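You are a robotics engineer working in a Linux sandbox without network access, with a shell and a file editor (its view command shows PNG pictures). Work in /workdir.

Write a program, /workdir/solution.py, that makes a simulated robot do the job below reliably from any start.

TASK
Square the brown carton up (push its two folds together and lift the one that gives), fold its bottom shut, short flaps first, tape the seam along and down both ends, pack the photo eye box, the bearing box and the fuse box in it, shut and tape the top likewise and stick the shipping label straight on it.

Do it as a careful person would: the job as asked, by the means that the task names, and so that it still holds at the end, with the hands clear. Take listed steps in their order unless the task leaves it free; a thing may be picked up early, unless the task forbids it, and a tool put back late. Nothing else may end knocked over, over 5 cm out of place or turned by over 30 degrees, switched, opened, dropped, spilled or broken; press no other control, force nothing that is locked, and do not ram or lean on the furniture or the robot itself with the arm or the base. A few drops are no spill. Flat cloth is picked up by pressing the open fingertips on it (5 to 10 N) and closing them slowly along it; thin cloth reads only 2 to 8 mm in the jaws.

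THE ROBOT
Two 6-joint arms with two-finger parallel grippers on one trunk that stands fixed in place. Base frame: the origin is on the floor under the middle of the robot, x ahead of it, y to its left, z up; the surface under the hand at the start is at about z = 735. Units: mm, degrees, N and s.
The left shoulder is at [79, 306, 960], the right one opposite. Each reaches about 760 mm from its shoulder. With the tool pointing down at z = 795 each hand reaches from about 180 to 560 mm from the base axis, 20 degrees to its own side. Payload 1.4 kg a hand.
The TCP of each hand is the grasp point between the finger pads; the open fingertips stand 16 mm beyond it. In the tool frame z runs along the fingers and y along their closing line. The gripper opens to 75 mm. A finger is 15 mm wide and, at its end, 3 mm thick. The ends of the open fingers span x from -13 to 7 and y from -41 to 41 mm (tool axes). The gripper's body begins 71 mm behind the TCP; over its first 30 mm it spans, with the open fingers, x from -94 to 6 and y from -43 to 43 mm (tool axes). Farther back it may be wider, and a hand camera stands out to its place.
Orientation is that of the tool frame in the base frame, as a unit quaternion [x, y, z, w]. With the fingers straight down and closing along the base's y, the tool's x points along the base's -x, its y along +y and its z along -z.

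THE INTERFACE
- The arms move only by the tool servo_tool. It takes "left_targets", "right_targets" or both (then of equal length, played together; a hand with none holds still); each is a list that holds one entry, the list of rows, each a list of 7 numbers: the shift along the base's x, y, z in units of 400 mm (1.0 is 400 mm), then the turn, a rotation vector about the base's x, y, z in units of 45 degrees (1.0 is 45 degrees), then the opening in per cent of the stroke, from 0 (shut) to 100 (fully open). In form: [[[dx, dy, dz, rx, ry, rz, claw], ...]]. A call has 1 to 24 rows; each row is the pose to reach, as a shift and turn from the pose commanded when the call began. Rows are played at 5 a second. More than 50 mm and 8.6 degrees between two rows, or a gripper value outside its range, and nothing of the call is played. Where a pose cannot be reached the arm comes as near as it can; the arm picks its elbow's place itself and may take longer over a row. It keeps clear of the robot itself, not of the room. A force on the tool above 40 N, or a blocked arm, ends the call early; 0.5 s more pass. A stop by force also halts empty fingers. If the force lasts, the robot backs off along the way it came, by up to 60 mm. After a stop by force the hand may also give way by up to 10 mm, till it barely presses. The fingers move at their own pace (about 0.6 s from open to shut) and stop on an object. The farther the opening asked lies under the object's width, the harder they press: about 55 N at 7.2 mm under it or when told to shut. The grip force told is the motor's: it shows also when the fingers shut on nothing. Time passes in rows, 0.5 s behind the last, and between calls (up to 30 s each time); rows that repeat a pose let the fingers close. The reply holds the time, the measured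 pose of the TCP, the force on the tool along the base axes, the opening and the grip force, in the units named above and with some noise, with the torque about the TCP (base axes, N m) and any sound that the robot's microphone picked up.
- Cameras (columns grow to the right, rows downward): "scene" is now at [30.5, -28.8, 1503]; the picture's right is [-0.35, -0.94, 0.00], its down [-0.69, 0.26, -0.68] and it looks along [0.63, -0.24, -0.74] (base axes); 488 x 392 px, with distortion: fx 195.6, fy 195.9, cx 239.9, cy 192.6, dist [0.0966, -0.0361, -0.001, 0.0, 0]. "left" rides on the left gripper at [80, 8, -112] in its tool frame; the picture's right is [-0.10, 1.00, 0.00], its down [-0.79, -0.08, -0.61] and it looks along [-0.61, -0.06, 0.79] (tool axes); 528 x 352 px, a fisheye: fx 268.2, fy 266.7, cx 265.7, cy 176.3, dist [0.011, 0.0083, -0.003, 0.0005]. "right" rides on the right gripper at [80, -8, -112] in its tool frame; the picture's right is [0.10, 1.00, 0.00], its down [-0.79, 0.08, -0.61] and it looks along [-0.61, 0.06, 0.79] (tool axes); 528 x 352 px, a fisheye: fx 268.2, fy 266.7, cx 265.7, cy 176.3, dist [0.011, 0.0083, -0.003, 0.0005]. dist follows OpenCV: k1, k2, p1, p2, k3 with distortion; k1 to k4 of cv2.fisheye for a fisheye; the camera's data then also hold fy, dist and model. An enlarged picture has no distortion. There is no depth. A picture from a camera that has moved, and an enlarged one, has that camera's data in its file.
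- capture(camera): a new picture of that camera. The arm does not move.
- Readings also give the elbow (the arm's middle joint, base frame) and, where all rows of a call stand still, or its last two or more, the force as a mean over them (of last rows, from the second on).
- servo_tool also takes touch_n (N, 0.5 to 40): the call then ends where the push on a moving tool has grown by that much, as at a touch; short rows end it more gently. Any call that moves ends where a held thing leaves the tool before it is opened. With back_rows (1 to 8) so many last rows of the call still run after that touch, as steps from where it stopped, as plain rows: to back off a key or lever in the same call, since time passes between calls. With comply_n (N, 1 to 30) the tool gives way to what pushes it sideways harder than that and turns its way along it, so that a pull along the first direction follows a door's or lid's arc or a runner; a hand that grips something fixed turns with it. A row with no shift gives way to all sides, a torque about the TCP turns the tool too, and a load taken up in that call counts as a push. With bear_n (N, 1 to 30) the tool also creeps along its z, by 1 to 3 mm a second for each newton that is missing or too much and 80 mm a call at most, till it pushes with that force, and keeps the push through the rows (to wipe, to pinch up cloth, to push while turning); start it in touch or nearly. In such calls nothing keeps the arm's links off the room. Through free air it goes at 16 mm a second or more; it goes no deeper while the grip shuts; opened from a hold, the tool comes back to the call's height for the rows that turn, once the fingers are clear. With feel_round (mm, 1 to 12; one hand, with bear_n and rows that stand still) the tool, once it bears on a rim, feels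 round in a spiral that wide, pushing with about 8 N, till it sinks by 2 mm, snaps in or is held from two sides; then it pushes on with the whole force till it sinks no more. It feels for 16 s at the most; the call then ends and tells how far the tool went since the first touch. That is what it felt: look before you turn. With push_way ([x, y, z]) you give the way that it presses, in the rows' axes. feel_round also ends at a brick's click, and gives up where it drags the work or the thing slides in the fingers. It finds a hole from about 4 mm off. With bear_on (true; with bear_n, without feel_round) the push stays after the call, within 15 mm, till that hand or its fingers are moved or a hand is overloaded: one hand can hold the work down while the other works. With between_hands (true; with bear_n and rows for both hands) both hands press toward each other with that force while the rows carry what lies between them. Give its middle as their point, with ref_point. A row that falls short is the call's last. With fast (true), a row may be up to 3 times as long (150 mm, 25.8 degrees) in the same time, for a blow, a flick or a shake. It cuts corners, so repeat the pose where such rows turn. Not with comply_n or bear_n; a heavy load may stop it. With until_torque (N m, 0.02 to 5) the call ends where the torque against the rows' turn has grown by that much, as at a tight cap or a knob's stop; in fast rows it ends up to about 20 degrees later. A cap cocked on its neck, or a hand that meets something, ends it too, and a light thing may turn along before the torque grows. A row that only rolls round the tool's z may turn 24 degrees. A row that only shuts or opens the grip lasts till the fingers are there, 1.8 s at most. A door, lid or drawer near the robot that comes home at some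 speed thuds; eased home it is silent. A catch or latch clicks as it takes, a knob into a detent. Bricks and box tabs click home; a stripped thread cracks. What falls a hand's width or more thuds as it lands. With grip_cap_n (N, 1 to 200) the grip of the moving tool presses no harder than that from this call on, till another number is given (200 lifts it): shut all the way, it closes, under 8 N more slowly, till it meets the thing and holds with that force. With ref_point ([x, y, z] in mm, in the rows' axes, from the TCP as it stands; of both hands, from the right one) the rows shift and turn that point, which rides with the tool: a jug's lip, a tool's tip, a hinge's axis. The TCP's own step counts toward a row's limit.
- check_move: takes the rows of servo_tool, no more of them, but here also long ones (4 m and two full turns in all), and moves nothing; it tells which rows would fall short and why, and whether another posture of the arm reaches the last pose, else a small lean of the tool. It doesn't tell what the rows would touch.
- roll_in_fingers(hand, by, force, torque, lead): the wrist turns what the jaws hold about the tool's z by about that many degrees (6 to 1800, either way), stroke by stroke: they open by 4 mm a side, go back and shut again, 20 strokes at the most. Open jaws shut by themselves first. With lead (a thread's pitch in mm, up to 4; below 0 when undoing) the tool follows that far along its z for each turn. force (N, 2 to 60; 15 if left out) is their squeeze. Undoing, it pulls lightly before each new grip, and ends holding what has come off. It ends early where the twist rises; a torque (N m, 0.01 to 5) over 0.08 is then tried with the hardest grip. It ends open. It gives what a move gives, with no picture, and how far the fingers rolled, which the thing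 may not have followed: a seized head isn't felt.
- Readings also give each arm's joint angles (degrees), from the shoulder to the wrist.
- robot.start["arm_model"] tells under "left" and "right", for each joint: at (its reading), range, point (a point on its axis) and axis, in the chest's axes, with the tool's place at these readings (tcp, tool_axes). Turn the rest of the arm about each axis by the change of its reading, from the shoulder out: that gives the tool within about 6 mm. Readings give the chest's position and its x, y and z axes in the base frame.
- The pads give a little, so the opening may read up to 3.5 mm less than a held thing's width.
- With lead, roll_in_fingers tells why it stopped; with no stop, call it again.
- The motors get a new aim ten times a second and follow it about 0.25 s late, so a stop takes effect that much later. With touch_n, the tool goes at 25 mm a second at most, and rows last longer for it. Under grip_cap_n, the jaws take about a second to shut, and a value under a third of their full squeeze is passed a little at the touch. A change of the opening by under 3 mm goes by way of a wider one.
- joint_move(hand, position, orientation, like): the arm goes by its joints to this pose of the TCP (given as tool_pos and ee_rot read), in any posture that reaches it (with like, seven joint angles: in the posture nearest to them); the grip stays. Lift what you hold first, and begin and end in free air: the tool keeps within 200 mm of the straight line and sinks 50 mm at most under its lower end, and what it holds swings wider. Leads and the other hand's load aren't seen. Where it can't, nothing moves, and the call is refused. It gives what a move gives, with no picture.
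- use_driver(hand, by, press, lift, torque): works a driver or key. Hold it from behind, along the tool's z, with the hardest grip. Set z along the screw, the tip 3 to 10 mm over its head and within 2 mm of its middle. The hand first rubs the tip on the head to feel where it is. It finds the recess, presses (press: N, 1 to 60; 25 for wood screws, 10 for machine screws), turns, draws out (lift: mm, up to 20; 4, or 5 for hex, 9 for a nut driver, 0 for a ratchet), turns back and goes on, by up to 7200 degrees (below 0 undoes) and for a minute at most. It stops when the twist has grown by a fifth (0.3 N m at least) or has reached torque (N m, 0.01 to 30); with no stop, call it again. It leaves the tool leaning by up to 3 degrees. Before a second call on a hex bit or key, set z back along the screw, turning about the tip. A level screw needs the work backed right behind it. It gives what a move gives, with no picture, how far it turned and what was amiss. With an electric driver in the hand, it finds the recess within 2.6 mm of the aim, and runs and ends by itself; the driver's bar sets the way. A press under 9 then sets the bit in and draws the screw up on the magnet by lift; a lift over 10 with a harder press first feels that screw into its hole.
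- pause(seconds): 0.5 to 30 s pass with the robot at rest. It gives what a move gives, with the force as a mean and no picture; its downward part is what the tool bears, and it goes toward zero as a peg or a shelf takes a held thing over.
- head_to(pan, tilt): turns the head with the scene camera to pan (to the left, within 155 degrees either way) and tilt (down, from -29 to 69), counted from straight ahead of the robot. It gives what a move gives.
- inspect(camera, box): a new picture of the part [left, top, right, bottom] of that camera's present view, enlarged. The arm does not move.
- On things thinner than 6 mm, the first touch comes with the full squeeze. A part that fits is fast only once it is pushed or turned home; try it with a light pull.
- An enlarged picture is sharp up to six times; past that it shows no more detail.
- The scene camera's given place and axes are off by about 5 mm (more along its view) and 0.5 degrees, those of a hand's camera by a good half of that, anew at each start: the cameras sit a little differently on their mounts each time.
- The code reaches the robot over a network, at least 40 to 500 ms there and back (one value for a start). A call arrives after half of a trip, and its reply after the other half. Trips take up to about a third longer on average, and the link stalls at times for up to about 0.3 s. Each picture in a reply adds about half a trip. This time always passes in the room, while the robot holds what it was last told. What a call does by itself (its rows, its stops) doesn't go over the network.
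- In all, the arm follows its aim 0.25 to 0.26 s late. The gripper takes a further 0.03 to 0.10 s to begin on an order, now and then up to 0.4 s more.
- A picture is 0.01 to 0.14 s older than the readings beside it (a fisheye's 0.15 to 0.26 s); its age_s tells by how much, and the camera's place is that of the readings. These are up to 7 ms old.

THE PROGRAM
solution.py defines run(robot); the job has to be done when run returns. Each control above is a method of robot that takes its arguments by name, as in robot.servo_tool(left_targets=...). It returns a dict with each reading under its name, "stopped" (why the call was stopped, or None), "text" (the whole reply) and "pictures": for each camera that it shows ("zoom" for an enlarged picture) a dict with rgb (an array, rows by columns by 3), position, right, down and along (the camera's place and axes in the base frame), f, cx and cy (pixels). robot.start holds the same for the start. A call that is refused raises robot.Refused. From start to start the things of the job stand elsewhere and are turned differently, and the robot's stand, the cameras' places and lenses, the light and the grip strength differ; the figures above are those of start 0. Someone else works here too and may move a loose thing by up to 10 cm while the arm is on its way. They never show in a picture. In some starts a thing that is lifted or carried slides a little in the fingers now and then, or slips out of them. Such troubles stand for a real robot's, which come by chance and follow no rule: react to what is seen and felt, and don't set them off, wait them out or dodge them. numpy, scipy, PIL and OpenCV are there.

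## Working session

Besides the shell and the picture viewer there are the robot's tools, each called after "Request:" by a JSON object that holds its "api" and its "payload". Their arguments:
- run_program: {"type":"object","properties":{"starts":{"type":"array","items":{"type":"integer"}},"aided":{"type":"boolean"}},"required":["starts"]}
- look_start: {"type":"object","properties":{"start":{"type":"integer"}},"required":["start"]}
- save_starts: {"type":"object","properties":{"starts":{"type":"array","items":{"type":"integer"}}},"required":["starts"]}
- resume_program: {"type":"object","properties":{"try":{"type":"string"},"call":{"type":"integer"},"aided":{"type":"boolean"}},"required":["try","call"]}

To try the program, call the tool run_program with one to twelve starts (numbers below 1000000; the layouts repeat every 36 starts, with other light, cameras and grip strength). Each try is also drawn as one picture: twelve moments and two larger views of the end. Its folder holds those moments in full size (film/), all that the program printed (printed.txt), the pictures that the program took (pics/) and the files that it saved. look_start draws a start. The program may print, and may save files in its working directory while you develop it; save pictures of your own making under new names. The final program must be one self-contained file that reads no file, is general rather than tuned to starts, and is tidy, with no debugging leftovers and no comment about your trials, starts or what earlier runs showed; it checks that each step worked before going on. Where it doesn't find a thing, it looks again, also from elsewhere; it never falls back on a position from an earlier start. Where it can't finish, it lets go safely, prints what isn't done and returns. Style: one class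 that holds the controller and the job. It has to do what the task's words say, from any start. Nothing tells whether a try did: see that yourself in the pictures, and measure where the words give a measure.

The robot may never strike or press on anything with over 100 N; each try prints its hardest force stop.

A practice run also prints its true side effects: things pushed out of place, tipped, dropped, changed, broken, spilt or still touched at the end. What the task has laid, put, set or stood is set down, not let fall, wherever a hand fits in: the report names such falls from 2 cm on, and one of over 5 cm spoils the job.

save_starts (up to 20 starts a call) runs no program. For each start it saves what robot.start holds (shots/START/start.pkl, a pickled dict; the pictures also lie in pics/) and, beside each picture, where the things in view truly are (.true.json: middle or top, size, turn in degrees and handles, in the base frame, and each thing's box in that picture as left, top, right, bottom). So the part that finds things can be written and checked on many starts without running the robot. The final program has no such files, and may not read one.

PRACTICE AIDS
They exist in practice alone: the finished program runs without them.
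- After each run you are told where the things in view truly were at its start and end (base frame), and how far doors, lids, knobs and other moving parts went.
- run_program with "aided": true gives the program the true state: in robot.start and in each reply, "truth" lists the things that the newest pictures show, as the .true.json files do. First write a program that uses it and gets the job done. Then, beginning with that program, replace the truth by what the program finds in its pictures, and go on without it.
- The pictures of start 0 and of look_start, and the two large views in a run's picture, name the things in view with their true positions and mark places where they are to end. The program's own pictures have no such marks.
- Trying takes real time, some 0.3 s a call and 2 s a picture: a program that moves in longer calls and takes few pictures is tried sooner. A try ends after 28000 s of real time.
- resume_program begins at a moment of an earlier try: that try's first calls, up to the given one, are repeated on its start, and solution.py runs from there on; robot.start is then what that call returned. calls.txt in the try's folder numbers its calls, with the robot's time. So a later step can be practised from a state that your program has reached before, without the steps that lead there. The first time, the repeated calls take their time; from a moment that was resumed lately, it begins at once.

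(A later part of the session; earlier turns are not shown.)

```bash
cd /workdir && cat src/h_pack.py; cat harness.py; cat sim.py; cat mk.sh; cat ed.py; cat lg.sh
```

```text
    @staticmethod
    def packing_options(name):
        """For each hand and grip that fit in the carton: both, the packing and the picking."""
        options = []
        for lean in (0, 6, -6, 12, -12, 18, -18, 24):
            grips = [box_grip(name, lean, x) for x in (0, 8, -8, 16, -16)]
            fits = [(min(cost for cost, _ in action), k, action) for k, action in enumerate(packing(name, grip) for grip in grips) if action]
            if fits:
                _, k, action = min(fits)
                options += [(hand, grips[k], action, picking(name, grips[k])) for hand in SIDE]
        return options

    def pick_costs(self, name, options):
        with self.reaching_for(name) as place:
            return np.array([self.effort([(hand, pick)], place) for hand, _, _, pick in options])

    def place_for_packing(self):
        self.measure()
        options = {name: self.packing_options(name) for name in BOXES}
        picks = {name: np.minimum(self.pick_costs(name, options[name]), 10) for name in BOXES}

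        def wishes(places):
            return sum(np.min([self.effort([(hand, action)], places, boxes=0) + pick
                               for (hand, _, action, _), pick in zip(options[name], picks[name])], 0) for name in BOXES)
        self.bring([], self.facing(-40)[2], self.drag, wishes)

    def pack(self, name):
        """Packs a box; one that no hand can take straight to the carton is first laid within reach."""
        options = self.packing_options(name)
        for _ in range(4):
            self.measure()
            if name not in self.places and self.seen_inside(name):
                return
            self.refind(name)
            packs = np.array([self.effort([(hand, action)], self.places['carton']) for hand, _, action, _ in options])
            costs = packs + self.pick_costs(name, options)
            if costs.min() < packs.min() + 10:
                break
            hand, _, _, pick = options[packs.argmin()]
            self.shift_box(name, lambda spots: self.effort([(hand, pick)], spots))
        else:
            raise RuntimeError(f'the {name} is out of reach')
        hand, grip, action, pick = options[self.choose(costs)]
        with self.reaching_for(name) as place:
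            pick = self.plan(hand, pick, place)
        self.grasp(hand, name, pick, box_load(name, grip), BOXES[name][1][1], GENTLE)
        self.set_down(hand, name, self.plan(hand, action))

    def label_options(self):
        """For the best grips and both halves of the top: the cost of peeling, the hand, the grip and the label's frame."""
        grips = [(cost, hand, label_grip(*style)) for hand in SIDE
                 for cost, style in styles({0: 0, 20: .5, -20: .5, 38: 1.5, -38: 1.5, 52: 4, -52: 4}, {90: 0, -90: 0})]
        with self.reaching_for('label') as place:
            grips = [(cost + self.effort([(hand, peeling(grip))], place), hand, grip) for cost, hand, grip in grips]
        return [(*option, shift(0, side, UPRIGHT + HALF_HEIGHTS[0] + BOARD))
                for option in sorted(grips, key=lambda option: option[0])[:10] for side in (30, -30)]

    def lay_label(self):
        """One hand peels the label off and lays it on; the other holds its far end till the fingers are out."""
        def holder(hand, stick):
            return [corners for joints in self.posture(hand, chain(stick[2:]).poses[[0, -1]])[0] for corners in self.arm_blocks(hand, joints)]

        def wishes(places):
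            pins = {hand: self.effort([(OTHER[hand], pinning(options[0][3] @ shift(y=-30))[::4])], places) for hand in SIDE}
            return np.min([cost + pins[hand] + self.effort([(hand, sticking(frame, grip))], places)
                           for cost, hand, grip, frame in options], 0)
        self.measure()
        if self.label_on_top() is not None:
            return
        self.refind('label')
        options = self.label_options()
        self.facing(0)
        self.bring([], 0, self.shove, wishes)
        place, options, costs = self.places['carton'], self.label_options(), []
        for cost, hand, grip, frame in options:
            cost += self.effort([(hand, sticking(frame, grip))], place)
            if cost < 60:
                cost += self.rate(OTHER[hand], pinning(frame), place, blocks=holder(hand, self.plan(hand, sticking(frame, grip)))).min()
            costs.append(cost)
        _, hand, grip, frame = options[self.choose(costs)]
        with self.reaching_for('label') as place:
            peel = {hand: self.plan(hand, peeling(grip), place)}
        stick = {hand: self.plan(hand, sticking(frame, grip))}
        pin = {OTHER[hand]: self.plan(OTHER[hand], pinning(frame), blocks=holder(hand, stick[hand]))}
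        self.approach(peel)
        self.phase(peel, 1, 10, 2)
        self.phase(peel, 2, hold=5)
        self.phase(peel, 3, 7)
        self.approach(stick)
        self.phase(stick, 1, 6, 2)
        self.approach(pin)
        self.phase(stick, 2, 6, 2)
        self.phase(stick, 3, hold=3)
        self.phase(stick, 4, 8)
        self.phase(pin, 1)
        self.measure()
        if self.label_on_top() is None:
            raise RuntimeError('the label is not on the carton')

    def press_label(self):
        self.measure()
        place = self.label_on_top()
        if place is None:
            raise RuntimeError('the label is not on the carton')
        action = dabbing(shift(*place[:2], UPRIGHT + HALF_HEIGHTS[0] + BOARD) @ turn(Z, place[2]))
        hand = min(SIDE, key=lambda hand: self.effort([(hand, action)], self.places['carton']))
        self.approach({hand: self.plan(hand, action)}, 14)
        self.measure()
        place = self.label_on_top()
        if place is None or abs(place[2]) > 10:
            raise RuntimeError('the label does not lie straight')

    def steps(self):
        shut = [('fold the short flaps', self.fold_short_flaps), ('fold the long flaps and tape the seam', self.tape_shut)]
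        return [('find the things', self.survey), ('locate the hands', self.calibrate), ('make room', self.clear_table),
                ('square the carton up', self.square_up), ('stand it bottom up', self.stand_up), *((f'{name} of the bottom', step) for name, step in shut),
                ('lay it on end', self.lay_on_end), ('set it upright', self.set_upright),
                ('bring it within reach', self.place_for_packing),
                *((f'pack the {name}', lambda name=name: self.pack(name)) for name in BOXES),
                *((f'{name} of the top', step) for name, step in shut),
                ('lay the label on', self.lay_label), ('press the label on', self.press_label)]

    def run(self):
        steps = self.steps()
        try:
            while steps:
                self.retry(steps[0][1])
                del steps[0]
        except (RuntimeError, self.robot.Refused) as trouble:
            print(f'Stopped: {trouble}. Not done:', '; '.join(name for name, _ in steps))
            self.let_go()


def run(robot):
    Packer(robot).run()


# ======== development harness
import pickle, time, traceback
np.set_printoptions(precision=1, suppress=True, linewidth=200)
class Counting:
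    def __init__(s, robot, n): s.robot = robot; s.n = n; s.start = robot.start; s.Refused = robot.Refused; s.truth = {}; s.now = []; s.t = 0
    def __getattr__(s, k):
        f = getattr(s.robot, k)
        def g(**a):
            s.n += 1
            try: r = f(**a)
            except s.Refused as e: LOG(f'REFUSED {k} {e}'); raise
            s.t = r.get('time_s', s.t)
            js = lambda: ' '.join(str([round(v) for v in r.get(h + '_joint angles', [])]) for h in SIDE)
            if r.get('stopped'): LOG(f'STOP {k} {r["stopped"][:90]} {js()}')
            if r.get('heard'): LOG(f'heard {r["heard"]}')
            if 'out of reach' in r.get('text', ''): LOG('REACH ' + r['text'][r['text'].index('out of reach') - 11:][:260].replace('\n', ' ') + js())
            if k in ('inspect', 'capture'): s.now = r.get('truth') or []; s.truth.update({t['name']: t for t in s.now})
            return r
        return g
def LOG(t):
    with open('log.txt', 'a') as f: f.write(f'{C.n:4d} {C.t:4.0f} {time.process_time():4.0f} {t}\n')
def traced(name, after=None, before=None):
    f = getattr(Packer, name)
    def g(s, *a, **k):
        if before: LOG(f'{name} {before(s, *a, **k)}')
        r = f(s, *a, **k)
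        if after:
            t = after(s, r, *a, **k)
            if t: LOG(f'{name}: {t}')
        return r
    setattr(Packer, name, g)
def angles():
    o = [''.join(w[0] for w in t['name'].split()[2:]).replace('bw', 'Bw') + f"={t['now']:.0f}" for t in C.now if 'now' in t]
    o += [f"{t['name'][:7]}{[round(v) for v in t['centre']]}y{t['yaw']:.0f}t{t['tilt']}" for t in C.now if t['name'] in ('brown carton', 'shipping label', *BOXES)]
    return ' '.join(sorted(o))
TRUE = {'carton': 'brown carton', 'label': 'shipping label', 'tape gun': 'red tape gun', 'leaflet': 'carton leaflet'}
def versus(s, n):
    t = C.truth.get(TRUE.get(n, n)); return f"{n} {s.places.get(n)} true {t and (t['centre'], t['yaw'], t['tilt'])}"
traced('survey', lambda s, r: f'edges {s.near} {s.left}\n' + '\n'.join('      ' + versus(s, n) for n in s.places))
traced('fit_arm', lambda s, r, h: f'{h} {len(s.sightings[h])} {s.errors[h]}')
traced('measure', lambda s, r, *a: f"{r} {s.places['carton']} {angles()}")
_match = Packer.match
def match(*a):
    r = _match(*a); LOG(f'match_carton {r[0]} {r[1]:.2f}'); return r
Packer.match = staticmethod(match)
for _n in ('tape_cover', 'label_on_top', 'seen_inside'): traced(_n, lambda s, r, *a: f'{r}')
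traced('push_box', lambda s, r, n: f'{n} {s.places[n]}')
traced('measure_corner', lambda s, r: f"{s.corner:.1f} {s.places['carton']} {angles()}")
traced('refind', lambda s, r, n: versus(s, n))
traced('confirm', lambda s, r, h, n: f'{r - s.places[n]}')
traced('follow', lambda s, r, ways, *a, **k: ' | '.join(f"{h[0]} {origin(w.poses[-1]).round()} e{(origin(s.tip(h)) - origin(w.poses[-1])).round()} F{w.forces[-1].round()} w{s.opening(h):.0f}" for h, w in ways.items()))
for _n in ('slide', 'drag', 'shove'): traced(_n, before=lambda s, g: f"{s.places['carton']} -> {g}")
traced('shift_box', lambda s, r, n, d: f'{n} {s.places[n]}')
def rolled(s, r, tape, hold):
    F = inverse(on_table(*s.places['carton'])); p = s.loads['right'].point; now = carry(F @ s.tip('right'), p[None])[0]; aim_ = carry(F @ tape.poses[-1], p[None])[0]
    s.zoom((*s.places['carton'][:2], 880), 560)
    return f"roller {aim_.round()} e{(now - aim_).round()} turn {six_of(F @ s.tip('right') @ inverse(tape.poses[-1]) @ inverse(F))[3:].round()} {angles()}"
traced('roll', rolled)
traced('trim', lambda s, r, h, w, *a: f'{origin(r)} left {s.miss(h, w)}')
def in_hand(s, *a):
    s.reading = s.robot.pause(seconds=.5); view = s.hand_view('right'); load = s.loads['right']; grip = s.grip_
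    gun = s.tip('right') @ inverse(grip)
    six, share, _ = fit(lambda six: [(view, placed(gun @ nudge(six), GUN))], np.zeros(6), (5, 1.5, 5, 2, 4, 1), (20, 12, 8, 4, 2, 2))
    pickle.dump((dict(view, tints={}), gun), open(f'gun_{C.n}.pkl', 'wb'))
    t = [t for t in C.now if t['name'] == 'red tape gun']
    return f"in hand {six} {share:.2f} est {origin(gun)} true {t and (t[0]['centre'], t[0]['tilt'])} q {s.read_joints('right')} lag {s.command['right'][:6] - s.read_joints('right')}"
_choose = Packer.choose_gun_grip
def choose(s):
    r = _choose(s); s.grip_ = r[0]; LOG(f'gun grip {origin(r[0])} tilt {bearing(-r[0][2, 2], r[0][0, 2]):.0f}'); return r
Packer.choose_gun_grip = choose
traced('roll_tape', in_hand, in_hand)
traced('break_open', lambda s, r, p: f"{r} span {length(origin(s.tip('left')) - origin(s.tip('right'))):.1f}")
traced('let_go', before=lambda s: traceback.format_exc(limit=-1).strip().split('\n')[-1])
_plan = Packer.plan
def plan(s, hand, action, start=None, goal=None, load=EMPTY, blocks=()):
    c = s.rate(hand, action, s.places['carton'] if start is None else start, goal, load, blocks=blocks)
    if c.min() > 8: LOG(f'plan {hand} cost {c.min():.1f} option {c.argmin()}')
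    return _plan(s, hand, action, start, goal, load, blocks)
Packer.plan = plan
def run(robot):
    global C
    C = Counting(robot, RESUME[1] if RESUME else 0); first = 0
    if RESUME:
        job = Packer.__new__(Packer); first, state = pickle.load(open(f'/workdir/runs/{RESUME[0]}/state_{RESUME[1]}.pkl', 'rb')); job.__dict__.update(state, robot=C, loads=dict.fromkeys(SIDE, EMPTY), returns={}, homes={}, adrift=set(), laid=set()); first += first >= 2 and RESUME[0] < '042'
    else: job = Packer(C)
    todo = job.steps()
    def wrapped(k, name, step):
        def g():
            state = {a: v for a, v in job.__dict__.items() if a not in ('robot', 'steps', 'loads', 'returns')}
            state['sight'] = None
            if state['scene']: state['scene'] = {a: v for a, v in state['scene'].items() if a not in ('rgb', 'chroma', 'tints')}
            state['reading'] = {a: v for a, v in state['reading'].items() if a != 'pictures'}
            pickle.dump((k, state), open(f'state_{C.n}.pkl', 'wb')); LOG(f'==== {k} {name}'); step()
        return g
    job.steps = lambda: [(n, wrapped(k, n, f)) for k, (n, f) in enumerate(todo)][first:UPTO]
    try: job.run()
    except Exception: LOG(traceback.format_exc()); print(traceback.format_exc()[-600:])
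    try:
        job.zoom((*job.places['carton'][:2], 800), 450); C.capture(camera='scene')
        LOG('final ' + angles() + str([(t['centre'], t['yaw']) for t in C.now if t['name'] in ('red tape gun', 'label feeder')]))
        if C.now: job.stand_back(PARKED); C.head_to(pan=150., tilt=0.)
    except Exception: pass
    LOG('end')
"""Offline planning test: perfect perception, kinematic arms."""
from dev import *
LAY=pickle.load(open('/workdir/layouts.pkl','rb'))
FIX={6:dict(edges=(324,400)),10:dict(edges=(224,420)),9:{'tape gun':(450,-520,0)},28:{'tape gun':(440,-536,10)},24:{'tape gun':(520,-500,12)},35:{'tape gun':(500,-620,12)},
     4:{'tape gun':(615,-610,20)},1:{'leaflet':(652,-434,1)}}
class Fake:
    class Refused(Exception): pass
    def __init__(s,n): s.start=pickle.load(open(f'/workdir/shots/{n}/start.pkl','rb'))
    def pause(s,**k): return s.start
class Sim(Packer):
    def __init__(s,n,verbose):
        super().__init__(Fake(n)); s.n=n; s.rows=0; s.log=[]; s.verbose=verbose; s.bent=False; s.worst=0
        for h in SIDE: s.errors[h][[3,6]]=3,12
    def say(s,t): s.log.append(t)
    def survey(s):
        P=dict(LAY[s.n],**FIX.get(s.n,{})); s.near,s.left=P.pop('edges'); s.places={k:np.array(v,float) for k,v in P.items()}
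    def calibrate(s): s.say('views %d %d'%tuple(len(np.unique(s.view_points(h),axis=0)) for h in SIDE))
    def refind(s,name): pass
    def confirm(s,hand,name): s.expect=22 if name=='tape gun' else BOXES[name][1][1]; return s.places[name]
    def fit_arm(s,h): pass
    def measure(s,*shapes):
        s.stand_back()
        if shapes: s.shape=shapes[0]
        return 0
    def tape_cover(s): return 1
    labelled=0
    def label_on_top(s):
        s.labelled+=1; return np.array([0,30,0.]) if s.labelled>1 else None
    def push_box(s,n): a=s.places[n]; super().push_box(n); s.say('PUSH %s %s'%(n[:5],(s.places[n]-a).round()))
    def shove(s,g): super().shove(g); s.say('shove %s'%s.places['carton'].round())
    def measure_corner(s):
        s.stand_back()
        if s.bent: s.corner=90; s.shape=lying_shape(90)
    def break_open(s,p): s.bent=True; return True
    def drag(s,g): s.expect=3; super().drag(g); s.say('drag %s'%s.places['carton'].round())
    def slide(s,g): super().slide(g); s.say('slide %s'%s.places['carton'].round())
    def shift_box(s,n,d): k=len(s.log); super().shift_box(n,d); s.log[k:]=[x for x in s.log[k:] if 'PUSH' in x]; s.say('BOX %s %s'%(n[:5],s.places[n].round()))
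    def tip_over(s,*a): super().tip_over(*a); s.say('tip %s'%s.places['carton'].round())
    def opening(s,h): return s.expect
    def tip(s,h): return s.last[h]
    last={}
    def follow(s,ways,*a,**k):
        for h,w in ways.items(): s.last[h]=w.poses[-1]
        super().follow(ways,*a,**k)
    def roll(s,t,h):
        super().roll(t,h)
        return 'rip snap'
    def drive(s,routes,step=36,hold=0):
        for h,r in routes.items(): s.command[h]=r[-1]
        s.rows+=max(map(len,routes.values()))+hold+3
    def travel(s,goals):
        if not s.verbose>1: return s.drive({h:g[None] for h,g in goals.items()})
        super().travel(goals)
    def plan(s,hand,action,start=None,goal=None,load=EMPTY,blocks=()):
        c=s.rate(hand,action,s.places['carton'] if start is None else start,goal,load,blocks=blocks)
        if sys._getframe(1).f_code.co_name=='lay_label' and 'peel' not in sys._getframe(1).f_locals: return super().plan(hand,action,start,goal,load,blocks)
        if sys._getframe(1).f_code.co_name!='shift_box' and c.min()>s.worst: s.worst=c.min(); s.where=s.stepname
        s.say('%s%.0f'%(hand[0],c.min())+('!' if c.min()>20 else ''))
        return super().plan(hand,action,start,goal,load,blocks)
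    def retry(s,work,*a,**k): return work(*a)
    def go(s,upto=99):
        for name,step in s.steps()[:upto]:
            t=time.time(); s.log=[]; s.stepname=name
            try: step()
            except RuntimeError as e:
                print(s.n,'FAIL',name,e,*s.log); return
            if s.verbose or any('!' in x or 'PUSH' in x for x in s.log) or sum('BOX' in x for x in s.log)>2: print(f'{s.n:2d} {name[:22]:22s} {time.time()-t:4.1f}s',*s.log,flush=True)
        print(s.n,'done worst %.0f'%s.worst,s.where[:22],'rows',s.rows,flush=True)
if __name__=='__main__':
    for n in eval(sys.argv[1]): Sim(n,int(sys.argv[2])).go(int(sys.argv[3]) if len(sys.argv)>3 else 99)
#!/bin/bash
# mk.sh [upto] [try call]  -> development build;  mk.sh final -> clean build
if [ "$1" = final ]; then cat src/*.py > solution.py; exit; fi
R=None; [ -n "$2" ] && R="('$2', $3)"
(echo "import os; os.environ['OPENBLAS_NUM_THREADS']='1'"; cat src/*.py; echo "UPTO, RESUME = ${1:-99}, $R"; cat harness.py; [ -n "$X" ] && cat $X) > solution.py; python -m py_compile solution.py && echo built
import sys
def sub(f, a, b, n=1):
    p='/workdir/'+(f if '.' in f else [x for x in ['src/'+y for y in sorted(__import__('os').listdir('/workdir/src'))] if x[4]==f][0])
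    s=open(p).read()
    if s.count(a)!=n: print('!!',f,s.count(a),repr(a[:70])); return
    open(p,'w').write(s.replace(a,b))
def swap(f, start, end, new):
    """replace from start marker up to (not including) end marker"""
    p='/workdir/'+(f if '.' in f else [x for x in ['src/'+y for y in sorted(__import__('os').listdir('/workdir/src'))] if x[4]==f][0])
    s=open(p).read()
    if s.count(start)!=1: print('!!',f,s.count(start),repr(start[:70])); return
    i=s.index(start); j=s.index(end,i+len(start)) if end else len(s)
    open(p,'w').write(s[:i]+new+s[j:])
#!/bin/bash
# lg.sh try from to [width]: compact log
awk -v a=${2:-0} -v b=${3:-99999} '$1+0>=a && $1+0<=b' runs/$1/log.txt | grep -v -E 'match_carton|fit_arm' | sed -E 's/ (bearing|fuse bo|photo e|shippin)\[[^ ]+ [^ ]+ [^ ]+//g; s/ F\[-?0\. +-?0\. +-?0\.\]//g; s/\.( |\])/\1/g; s/ +/ /g; s/\[ /[/g; s/follow: //; s/ \(the readings.*//; s/ [a-z]{3}=-?[01]\b//g' | cut -c1-${4:-170}
```

```bash
cd /workdir; cat dev.py
```

```text
import glob,json,pickle,time,sys,os
os.environ.setdefault('OMP_NUM_THREADS','1'); os.environ.setdefault('OPENBLAS_NUM_THREADS','1')
_all=f'/tmp/all_{os.getpid()}.py'
open(_all,'w').write(''.join(open(f).read() for f in sorted(glob.glob('/workdir/src/*.py'))))
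exec(compile(open(_all).read(),_all,'exec'))
np.set_printoptions(precision=1,suppress=True,linewidth=200)
def load(f):
    c=json.load(open(f[:-4]+'.json')); c['rgb']=cv2.imread(f)[...,::-1].copy(); return c
def draw(view,shape,im=None,col=(0,255,0),s=1):
    if im is None: im=cv2.resize(np.ascontiguousarray(view['rgb'][...,::-1]),None,fx=s,fy=s,interpolation=cv2.INTER_CUBIC)
    for c,V in shape:
        r=(project(view,outline(view,V,10)@V)+.5)*s-.5
        cv2.polylines(im,[np.round(r*16).astype(np.int32)],True,col,1,cv2.LINE_AA,4)
    return im
def tile(ims,cols,f='v/m.png'):
    h=max(i.shape[0] for i in ims);w=max(i.shape[1] for i in ims)
    ims=[np.pad(i,((0,h-i.shape[0]),(0,w-i.shape[1]),(0,0))) for i in ims]; ims+=[ims[0]*0]*(-len(ims)%cols)
    cv2.imwrite(f,np.vstack([np.hstack(ims[i:i+cols]) for i in range(0,len(ims),cols)]))
def tp(t,dyaw=0): return np.array([*t['centre'][:2],t['yaw']+dyaw])
class _U(pickle.Unpickler):
    def find_class(s,m,n):
        return globals()[n] if n in globals() and not m.startswith('numpy') and m!='builtins' else super().find_class(m,n)
def job_at(run,call):
    k,st=_U(open(f'/workdir/runs/{run}/state_{call}.pkl','rb')).load()
    j=Packer.__new__(Packer); j.__dict__.update(st,loads=dict.fromkeys(SIDE,EMPTY),returns={},homes={},adrift=set(),laid=set()); return j
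def zoom_at(run,call):
    """the zoom picture of this inspect call"""
    calls=[int(l.split()[0]) for l in open(f'/workdir/runs/{run}/calls.txt') if 'inspect' in l]
    return sorted(glob.glob(f'/workdir/runs/{run}/pics/*zoom.png'))[calls.index(call)]
def zoom_after(run,call):
    return zoom_at(run,min(int(l.split()[0]) for l in open(f'/workdir/runs/{run}/calls.txt') if 'inspect' in l and int(l.split()[0])>call))
```

```bash
cd /workdir && ./lg.sh 042_start30 0 9999 200 | awk '/==== 14/,/==== 15/' | head -90
```

```text
 326 864 59 ==== 14 fold the long flaps and tape the seam of the top
 327 864 59 measure: 0 [468.6 10.7 73.3] Bw=92 brown c[391, 26, 787]y73t90 fbf=90 ltf=93 lw=88 rbf=90 rtf=91 rw=88
 329 869 59 refind: tape gun [536.9 -585.9 9.3] true ([539.0, -590.0, 764.0], 9.0, 0)
 329 869 59 gun grip [-36.3 -18 -15.4] tilt 33
 329 869 61 drag [468.6 10.7 73.3] -> [465 -33.2 4.4]
 332 881 61 r [395 33 881] e[2 -0 6] w30
 333 885 61 r [395 33 881] e[-1 -1 3] w3
 334 889 61 r [459 43 881] e[4 -8 2] F[1 -1 0] w3
 335 891 61 r [459 43 881] e[2 -2 2] w30
 336 892 61 r [459 43 941] e[3 -1 -2] w30
 338 897 61 measure: 0 [469.1 -40.3 6.2] Bw=92 brown c[457, 31, 787]y6t90 fbf=90 ftf=-2 lbf=90 ltf=93 lw=88 rtf=91 rw=88
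 338 897 63 drag [469.1 -40.3 6.2] -> [456.3 -25 6.4]
 340 905 63 r [477 -117 881] e[-0 2 3] w30
 341 909 63 r [477 -117 881] e[-1 0 1] w3
 342 912 63 r [465 -101 881] e[1 -2 2] F[-1 1 0] w3
 343 914 63 r [465 -101 881] e[1 -2 0] w30
 344 915 63 r [465 -101 941] e[-1 -2 -3] w30
 346 919 63 measure: 0 [459.2 -28.2 6.1] Bw=92 brown c[447, 43, 787]y6t90 fbf=90 ftf=-2 lbf=90 ltf=93 lw=88 rtf=91 rw=88
 348 925 65 l [450 60 895] e[0 1 2] w0 | r [469 -116 895] e[1 1 2] w0
 350 932 65 l [457 -6 846] e[3 -2 -2] F[0 -0 -7] w0 | r [462 -50 846] e[-1 -2 -4] F[-0 0 -7] w0
 353 950 65 l [414 -33 844] e[-4 6 2] F[0 0 -15] w41
 354 952 65 r [467 -105 923] e[-0 -0 -5] w0
 354 952 65 gun grip [-36.3 -18 -15.4] tilt 33
 356 958 65 r [504 -610 849] e[1 1 1] w52
 358 959 65 confirm: [0.3 -2.5 -0.1]
 359 962 65 r [504 -612 749] e[1 0 4] w52
 360 965 65 r [504 -612 749] e[1 1 3] w22
 361 968 65 r [504 -612 849] e[1 0 -1] w22
 361 968 65 plan right cost 17.8 option 0
 363 969 65 roll_tape in hand [-1.2 -0 -1.1 -1.2 -0.1 0.1] 0.52 est [538.6 -588.3 863.4] true ([539.0, -591.0, 861.0], 1) q [-39.8 52.3 57.7 47.8 24.2 -42.9] lag [-0.2 -2.1 -0.5 -2.5 2.4 0 ]
 366 981 65 r [585 1 972] e[-3 1 3] w22
 367 983 65 r [585 1 972] e[-3 1 3] w22
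 367 983 65 trim: [0 0 0] left [-2.4 1.1 2.9]
 368 986 65 heard rip, rip
 368 986 65 r [571 -1 1011] e[-0 2 -0] F[-6 -1 0] w22 | l [414 -33 844] e[-3 8 1] F[5 1 -15] w41
 369 986 65 roll: roller [125 -0 95] e[2 3 -0] turn [0 -1 0] Bw=92 bbf=90 brown c[447, 43, 787]y6t90 btf=90 fbf=90 ftf=90 lbf=90 ltf=93 lw=88 rw=88
 370 992 65 heard rip, rip
 370 992 65 r [492 -9 1036] e[7 -3 -8] F[0 0 -9] w22 | l [414 -33 844] e[-5 5 1] F[0 0 -15] w41
 371 992 66 roll: roller [65 -0 123] e[8 -8 -7] turn [-1 -1 -1] Bw=92 bbf=90 brown c[447, 43, 787]y6t90 btf=90 fbf=90 ftf=90 lbf=90 ltf=93 lw=88 rw=88
 373 1000 66 l [453 28 844] e[1 -2 1] F[0 0 -14] w0
 374 1005 66 heard rip, rip, rip, rip, rip
 375 1008 66 r [218 -38 989] e[-1 -0 3] w22 | l [453 28 844] e[1 -2 1] F[0 0 -14] w0
 376 1008 66 roll: roller [-133 0 109] e[-1 0 2] turn [0 0 -0] bbf=90 brown c[447, 43, 787]y6t90 btf=90 fbf=90 ftf=90 lbf=90 ltf=93 lw=88 rtf=91 rw=88
 377 1013 66 heard snap, rip
 377 1013 66 r [226 -37 939] e[2 -1 -1] F[5 1 -1] w22 | l [453 28 844] e[-19 -8 1] F[-4 -0 -14] w0
 378 1013 66 roll: roller [-125 0 59] e[-1 -4 -3] turn [-1 1 -1] Bw=92 bbf=90 brown c[447, 43, 787]y6t90 btf=90 fbf=90 ftf=90 lbf=90 ltf=93 lw=88 rtf=91
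 379 1015 66 heard snap
 379 1015 66 r [244 -36 951] e[-0 -1 -3] F[2 0 -1] w22 | l [453 28 844] e[-18 -6 1] F[-2 -0 -14] w0
 380 1015 66 roll: roller [-125 -0 59] e[-2 -2 -4] turn [-1 0 -0] Bw=92 bbf=90 brown c[447, 43, 787]y6t90 btf=90 fbf=90 ftf=90 lbf=90 ltf=93 lw=88 rtf=91
 381 1019 66 r [222 -38 1024] e[1 0 2] w22 | l [448 81 914] e[0 -1 -6] w0
 383 1021 66 roll_tape: in hand [-1.8 0.1 -3.4 0.7 1.7 -0.3] 0.41 est [261.1 -48.7 1008.8] true ([258.0, -51.0, 1007.0], 91) q [27.7 -36.9 154 7.6 41.4 113.5] lag [0.3 -1.3 -1.1 -5 1.1 -0.3]
 387 1034 66 r [504 -612 755] e[-1 -2 6] w22
 388 1036 66 r [504 -612 749] e[-1 -2 5] F[0 0 -2] w22
 389 1038 66 r [504 -612 749] e[-1 -2 3] w52
 390 1040 66 r [504 -612 849] e[-3 0 -6] w52
 392 1043 66 measure: 0 [459.6 -29.7 6 ] Bw=92 brown c[447, 43, 787]y6t90 btf=90 fbf=90 ftf=90 lbf=90 ltf=93 lw=88 rtf=91 rw=88
 392 1043 66 tape_cover: 1.0
 392 1043 66 ==== 15 lay the label on
```

```bash
cd /workdir && grep -h REACH runs/042_start*/log.txt | cut -c1-330 | head -20; grep -h -E "STOP" runs/042_start*/log.txt | cut -c1-170 | head -30
```

```text
  81  148    8 REACH right hand out of reach, approached as far as the arm can: row 23 (row 23: the arm would meet the other arm; short by 12.0 mm and 2.0 degrees) right joints allow a turn about the tool's z of: [130.0, 0.0] chest position: [0.1, -0.1, 960.2] chest axes: [[1.0, 0[5, 0, 0, 100, 60, 90, 0] [58, 56, 0, 55, 39, 85,
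 277  754   59 REACH right hand out of reach, approached as far as the arm can: row 14 (row 14: the arm would meet the other arm; short by 18.0 mm and 4.0 degrees) right joints allow a turn about the tool's z of: [0.0, -20.0] chest position: [0.0, -0.0, 960.0] chest axes: [[1.0, 0[5, 0, 0, 100, 60, 90, 0] [59, 51, 0, 54, 66, 94,
 281  760   59 REACH right hand out of reach, approached as far as the arm can: row 4 (row 4: the arm would meet the other arm; short by 7.0 mm and 0.0 degrees) right joints allow a turn about the tool's z of: [0.0, -20.0] chest position: [0.0, -0.0, 960.0] chest axes: [[1.0, 0.0,[5, 2, 0, 84, 74, 90, 0] [58, 52, 0, 45, 74, 94, 
 290  785   59 REACH right hand out of reach, approached as far as the arm can: row 14 (row 14: the arm would meet the other arm; short by 22.0 mm and 4.0 degrees) right joints allow a turn about the tool's z of: [0.0, -20.0] chest position: [0.0, -0.0, 960.0] chest axes: [[1.0, 0[5, 0, 0, 100, 60, 90, 0] [58, 50, 0, 54, 66, 93,
 301  814   60 REACH right hand out of reach, approached as far as the arm can: row 14 (row 14: the arm would meet the other arm; short by 21.0 mm and 4.0 degrees) right joints allow a turn about the tool's z of: [0.0, -20.0] chest position: [0.0, -0.0, 960.0] chest axes: [[1.0, 0[5, 0, 0, 100, 60, 90, 0] [58, 50, 0, 54, 66, 94,
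 305  821   60 REACH right hand out of reach, approached as far as the arm can: row 5 (row 5: the arm would meet the other arm; short by 13.0 mm and 0.0 degrees) right joints allow a turn about the tool's z of: [0.0, -20.0] chest position: [0.0, -0.0, 960.0] chest axes: [[1.0, 0.0[5, 2, 0, 84, 74, 90, 0] [58, 52, 0, 42, 76, 94, 
 308  825   60 REACH right hand out of reach, approached as far as the arm can: row 2 (row 2: the arm would meet the other arm; short by 9.0 mm and 1.0 degrees) right joints allow a turn about the tool's z of: [0.0, -20.0] chest position: [0.0, -0.0, 960.0] chest axes: [[1.0, 0.0,[5, 2, 0, 84, 74, 90, 0] [58, 53, 0, 40, 77, 94, 
 109  206   15 REACH  left hand out of reach, approached as far as the arm can: row 1 (row 1: the arm would meet the robot's body; short by 5.0 mm and 1.0 degrees) right_tool_pos: [370.6, -372.3, 772.7] right_ee_rot: [-0.521, 0.829, 0.011, 0.204] right_ft_force: [2.8, -3.3, 4.5] r[71, 52, 0, 96, -7, 97, -66] [-15, 19, 0, 136, 9,
 149  349   38 REACH right hand out of reach, approached as far as the arm can: row 6 (row 6: the arm would meet the robot's body; short by 12.0 mm and 3.0 degrees) left joints allow a turn about the tool's z of: [0.0, -190.0] right joints allow a turn about the tool's z of: [60.0[53, 41, 0, 148, -82, 76, -67] [-58, 44, 0, 130, 
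 153  354   25 STOP servo_tool stopped in row 20 (left hand): the held thing left the tool; the commanded pose is now the [47, 40, 0, 73, 52, 79, 34] [-11, -5, 0, 132, 39
 338  830   63 STOP servo_tool stopped in row 20 (left hand): the held thing left the tool; the commanded pose is now the [31, 19, 0, 125, 23, 76, 24] [29, 9, 0, 139, 13,
 339  831   63 STOP joint_move stopped (left hand): the held thing left the tool; the commanded pose is now the measured  [31, 19, 0, 125, 23, 77, 23] [29, 9, 0, 139, 13,
 399 1014   98 STOP servo_tool stopped in row 8 (right hand): the held thing left the tool; the commanded pose is now the [5, 0, 0, 100, 60, 90, 0] [54, 57, 0, 51, 72, 93
 481 1203  105 STOP servo_tool stopped in row 21 (right hand): the held thing left the tool; the commanded pose is now th [38, 43, 0, 85, 32, 83, 47] [0, 35, 0, 100, 40, 
 297  709   53 STOP servo_tool stopped in row 21 (left hand): the held thing left the tool; the commanded pose is now the [25, 38, 0, 95, 40, 73, 1] [32, 15, 0, 134, 18, 
 115  229   22 STOP servo_tool stopped in row 4 (right hand): the force on the tool passed its limit at 47 N (the reading [58, 46, 0, 81, 34, 87, -5] [-23, 14, 0, 145, 2,
 161  382   40 STOP servo_tool stopped in row 20 (right hand): the held thing left the tool; the commanded pose is now th [45, 50, 0, 56, 60, 79, 30] [-10, -7, 0, 133, 36
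 307  768   68 STOP servo_tool stopped in row 13 (right hand): the held thing left the tool; the commanded pose is now th [5, 0, 0, 100, 60, 90, 0] [59, 15, 0, 76, 41, 12
 424 1096   66 STOP servo_tool stopped in row 12 (right hand): the force on the tool passed its limit at 40 N (the readin [35, 28, 0, 151, -58, 67, -46] [-1, 49, 0, 114, 
 152  336   31 STOP servo_tool stopped in row 20 (right hand): the held thing left the tool; the commanded pose is now th [25, 49, 0, 58, 59, 78, 26] [11, 32, 0, 89, 37, 
 155  339   31 STOP servo_tool stopped in row 1 (right hand): the held thing left the tool; the commanded pose is now the [25, 48, 0, 59, 58, 78, 26] [11, 32, 0, 89, 37, 
 289  695   60 STOP servo_tool stopped in row 21 (left hand): the held thing left the tool; the commanded pose is now the [27, 42, 0, 87, 46, 72, 0] [30, 10, 0, 140, 14, 
```

```bash
cd /workdir && cat src/b_see.py | sed -n 1,186p
```

```text
# ---------------------------------------------------------------- pictures
# A shape is a list of convex parts, each a colour and its corner points.

# direction in the plane of log(R/B) and log(G/sqrt(RB)), its tolerance, and full strength
HUES = {'card': (2, 16, .46), 'blue': (180, 25, .6), 'green': (118, 28, .4), 'yellow': (19, 7, 1.),
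        'amber': (8, 8, .8), 'red': (-22, 12, .65)}
BLEED = .35                                          # pixels by which blur widens a coloured thing


def view_of(picture):
    """A picture with its camera's pose and its colours set against the grey of the room."""
    logs = np.log(cv2.GaussianBlur(picture['rgb'].astype(np.float32), (0, 0), .7) + 6)
    red, green, blue = np.moveaxis(logs, -1, 0)
    chroma, light = red - blue + 1j * (green - (red + blue) / 2), np.exp(logs.mean(-1))
    grey = chroma[(abs(chroma - .03j) < .25) & (light > 40)]
    if grey.size:
        chroma -= np.median(grey.real) + 1j * np.median(grey.imag)
    pose = np.eye(4)
    pose[:3] = np.column_stack([picture[key] for key in ('right', 'down', 'along', 'position')])
    return dict(picture, pose=pose, chroma=chroma, light=light, tints={})


def tint(view, colour):
    """How much each pixel has of a colour, from 0 to 1; white is on a scale of ratios with no ends."""
    if colour not in view['tints']:
        if colour == 'white':
            print_size = np.ones((1 + 2 * int(view['f'] / 350),) * 2, np.uint8)
            amount = np.log(cv2.morphologyEx(view['light'], cv2.MORPH_CLOSE, print_size)) / 1.3
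        elif colour == 'black':
            amount = np.clip(2.2 - 3 * view['light'] / np.median(view['light']), 0, 1)
        else:
            hue, tolerance, strength = HUES[colour]
            along = view['chroma'] * np.exp(-1j * np.radians(hue))
            stray = abs(along.imag) - along.real * sin(tolerance)
            amount = np.clip(along.real / strength, 0, 1) * np.clip(1 - stray / .06, 0, 1)
        view['tints'][colour] = amount.astype(np.float32)
    return view['tints'][colour]


def project(view, points):
    x, y, z = np.moveaxis((points - origin(view['pose'])) @ view['pose'][:3, :3], -1, 0)
    off, k = np.hypot(x, y) + 1e-9, view.get('dist')
    if view.get('model') == 'fisheye':
        angle = np.arctan2(off, z)
        radius = angle * np.polyval([*k[3::-1], 1], angle ** 2)
    else:
        radius = off / np.maximum(z, 1)
        if k is not None:
            radius = radius * np.polyval([k[1], k[0], 1], radius ** 2)
    return np.stack([view['cx'] + view['f'] * x * radius / off,
                     view['cy'] + view.get('fy', view['f']) * y * radius / off], -1)


def sample(image, pixels, outside=0.):
    return map_coordinates(image, [pixels[..., 1], pixels[..., 0]], order=1, cval=outside)


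def outline(view, corners, spacing=4):
    """Points round the outline of a convex part, as weights of its corners."""
    rays = corners - origin(view['pose'])
    ahead = rays.mean(0)
    across = np.cross(ahead, view['pose'][:3, 1])
    flat = rays @ np.column_stack([across * length(ahead), np.cross(ahead, across)]) / (rays @ ahead)[:, None]
    ring = cv2.convexHull(flat.astype(np.float32), returnPoints=False)[:, 0]
    pixels, eye, weights = project(view, corners), np.eye(len(corners)), []
    for a, b in zip(ring, np.roll(ring, -1)):
        steps = 1 + int(min(length(pixels[a] - pixels[b]), 600) / spacing)
        weights.append(eye[a] + np.outer(np.arange(steps) / steps, eye[b] - eye[a]))
    return np.concatenate(weights)


def paint(view, shape):
    """The pixels that a shape covers."""
    mask = np.zeros(view['light'].shape, np.uint8)
    for _, corners in shape:
        if view.get('model') == 'fisheye':
            ring = project(view, outline(view, corners, 15) @ corners)
        else:
            ring = cv2.convexHull(project(view, corners).astype(np.float32))
        cv2.fillPoly(mask, [np.round(ring * 16).astype(np.int32)], 1, shift=4)
    return mask


def agreement(view, shape):
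    """Pixels of the right colour under a shape, less a share for those of a wrong one."""
    total = 0
    for colour in {colour for colour, _ in shape}:
        mask = paint(view, [part for part in shape if part[0] == colour])
        total += (cv2.mean(tint(view, colour), mask)[0] - .35) * cv2.countNonZero(mask)
    return total


def climb(score, start, steps, halvings=3):
    """Pattern search for the values with the best score."""
    best, top = np.array(start, float), score(start)
    for moves in (np.diag(steps)[np.nonzero(steps)] / 2 ** k for k in range(halvings + 1)):
        for _ in range(12):
            before = top
            for move in (*moves, *-moves):
                trial = score(best + move)
                if trial > top:
                    best, top = best + move, trial
            if top == before:
                break
    return best, top


def find_edges(view, shape, reach):
    """Looks across a shape's outline for its colours' edges, up to reach pixels off.

    Gives a function that tells how far another view and shape miss them, and how many were sought.
    """
    mask, found, sought = paint(view, shape).astype(np.float32), [], 0
    offsets = np.arange(-reach - 2.5, reach + 2.6, .5)
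    for colour, corners in shape:
        weights = outline(view, corners)
        ends = project(view, weights @ corners)
        along = np.roll(ends, -1, 0) - ends
        normals = along[:, ::-1] * [1, -1] / (length(along)[:, None] + 1e-9)
        weights = (weights + np.roll(weights, -1, 0)) / 2
        pixels = project(view, weights @ corners)
        free = (sample(mask, pixels + 2.5 * normals, 1.) < .2) & (length(along) > 1.5)
        weights, pixels, normals = weights[free], pixels[free], normals[free]
        profile = sample(tint(view, colour), pixels[:, None] + offsets[:, None] * normals[:, None], np.nan)
        sums = np.lib.stride_tricks.sliding_window_view(profile, 4, axis=1).mean(-1)
        drop = np.nan_to_num(sums[:, :-5] - sums[:, 5:])
        at = 1 + (drop * (1 - .25 * abs(offsets[4:-4]) / reach))[:, 1:-1].argmax(1)
        before, peak, after = (drop[np.arange(len(at)), at + k] for k in (-1, 0, 1))
        off = offsets[at + 4] - BLEED + np.clip((after - before) / (4 * (2 * peak - before - after) + 1e-9), -.5, .5)
        good = peak > .25
        found.append((weights[good], (pixels + off[:, None] * normals)[good], normals[good]))
        sought += len(good)
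    targets, normals = (np.concatenate([entry[k] for entry in found]) for k in (1, 2))

    def misses(view, shape):
        points = np.concatenate([entry[0] @ corners for entry, (_, corners) in zip(found, shape)])
        return ((project(view, points) - targets) * normals).sum(1)
    return misses, sought


def fit(model, start, spread, reaches=(8, 4, 2, 2)):
    """Fits values, known to be within about spread of start, so that outlines meet their edges.

    model(values) gives pairs of a view and a shape. The result is the values, the share of the
    outlines that was met, and the information matrix.
    """
    start, spread = np.array(start, float), np.array(spread, float)
    values = start
    for reach in reaches:
        edges = [find_edges(view, shape, reach) for view, shape in model(values)]
        now, *beside = (np.concatenate([misses(*pair) for (misses, _), pair in zip(edges, model(values + step))])
                        for step in np.vstack([0 * spread, np.eye(len(spread)) * .01]))
        slopes, missed = (np.array(beside) - now) / .01, now
        for scale in np.geomspace(reach, max(.4, reach / 6), 5):
            weighted = slopes / (1 + (missed / scale) ** 2) / max(1, reach / 4) ** 2
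            information = weighted @ slopes.T
            step = np.linalg.solve(information + np.diag(spread ** -2), (start - values) / spread ** 2 - weighted @ now)
            missed = now + step @ slopes
        values = values + step
    return values, (abs(missed) < 1.3).sum() / max(sum(sought for _, sought in edges), 20), information


def from_above(view, image, height, xs, ys):
    """An image of a view, laid out on a level plane; rows go with xs and columns with ys."""
    return sample(image, project(view, np.stack(np.broadcast_arrays(xs[:, None], ys, height), -1)), np.nan)


def face(view, shape, reach=70):
    """The view turned so that the colours of a shape fall on those in the picture."""
    score = 0
    for colour in {colour for colour, _ in shape} & set(HUES):
        mask = paint(view, [part for part in shape if part[0] == colour]).astype(np.float32)
        seen = np.pad(tint(view, colour) - .3, reach)
        score = score + cv2.matchTemplate(seen, mask, cv2.TM_CCORR) / np.sqrt(mask.sum() + 200)
    down, right = np.degrees((np.array(np.unravel_index(score.argmax(), score.shape)) - reach) / view['f'])
    return dict(view, pose=view['pose'] @ nudge([0, 0, 0, down, -right, 0]))


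def locate(view, shape):
    """The pose of a hand's camera from a shape whose place is known, the share met and the information."""
    view = face(view, shape)
    values, share, information = fit(lambda six: [(dict(view, pose=view['pose'] @ nudge(six)), shape)], np.zeros(6),
                                     (15, 15, 15, 3, 3, 3), (20, 12, 8, 4, 2, 2))
    return view['pose'] @ nudge(values), share, information
```

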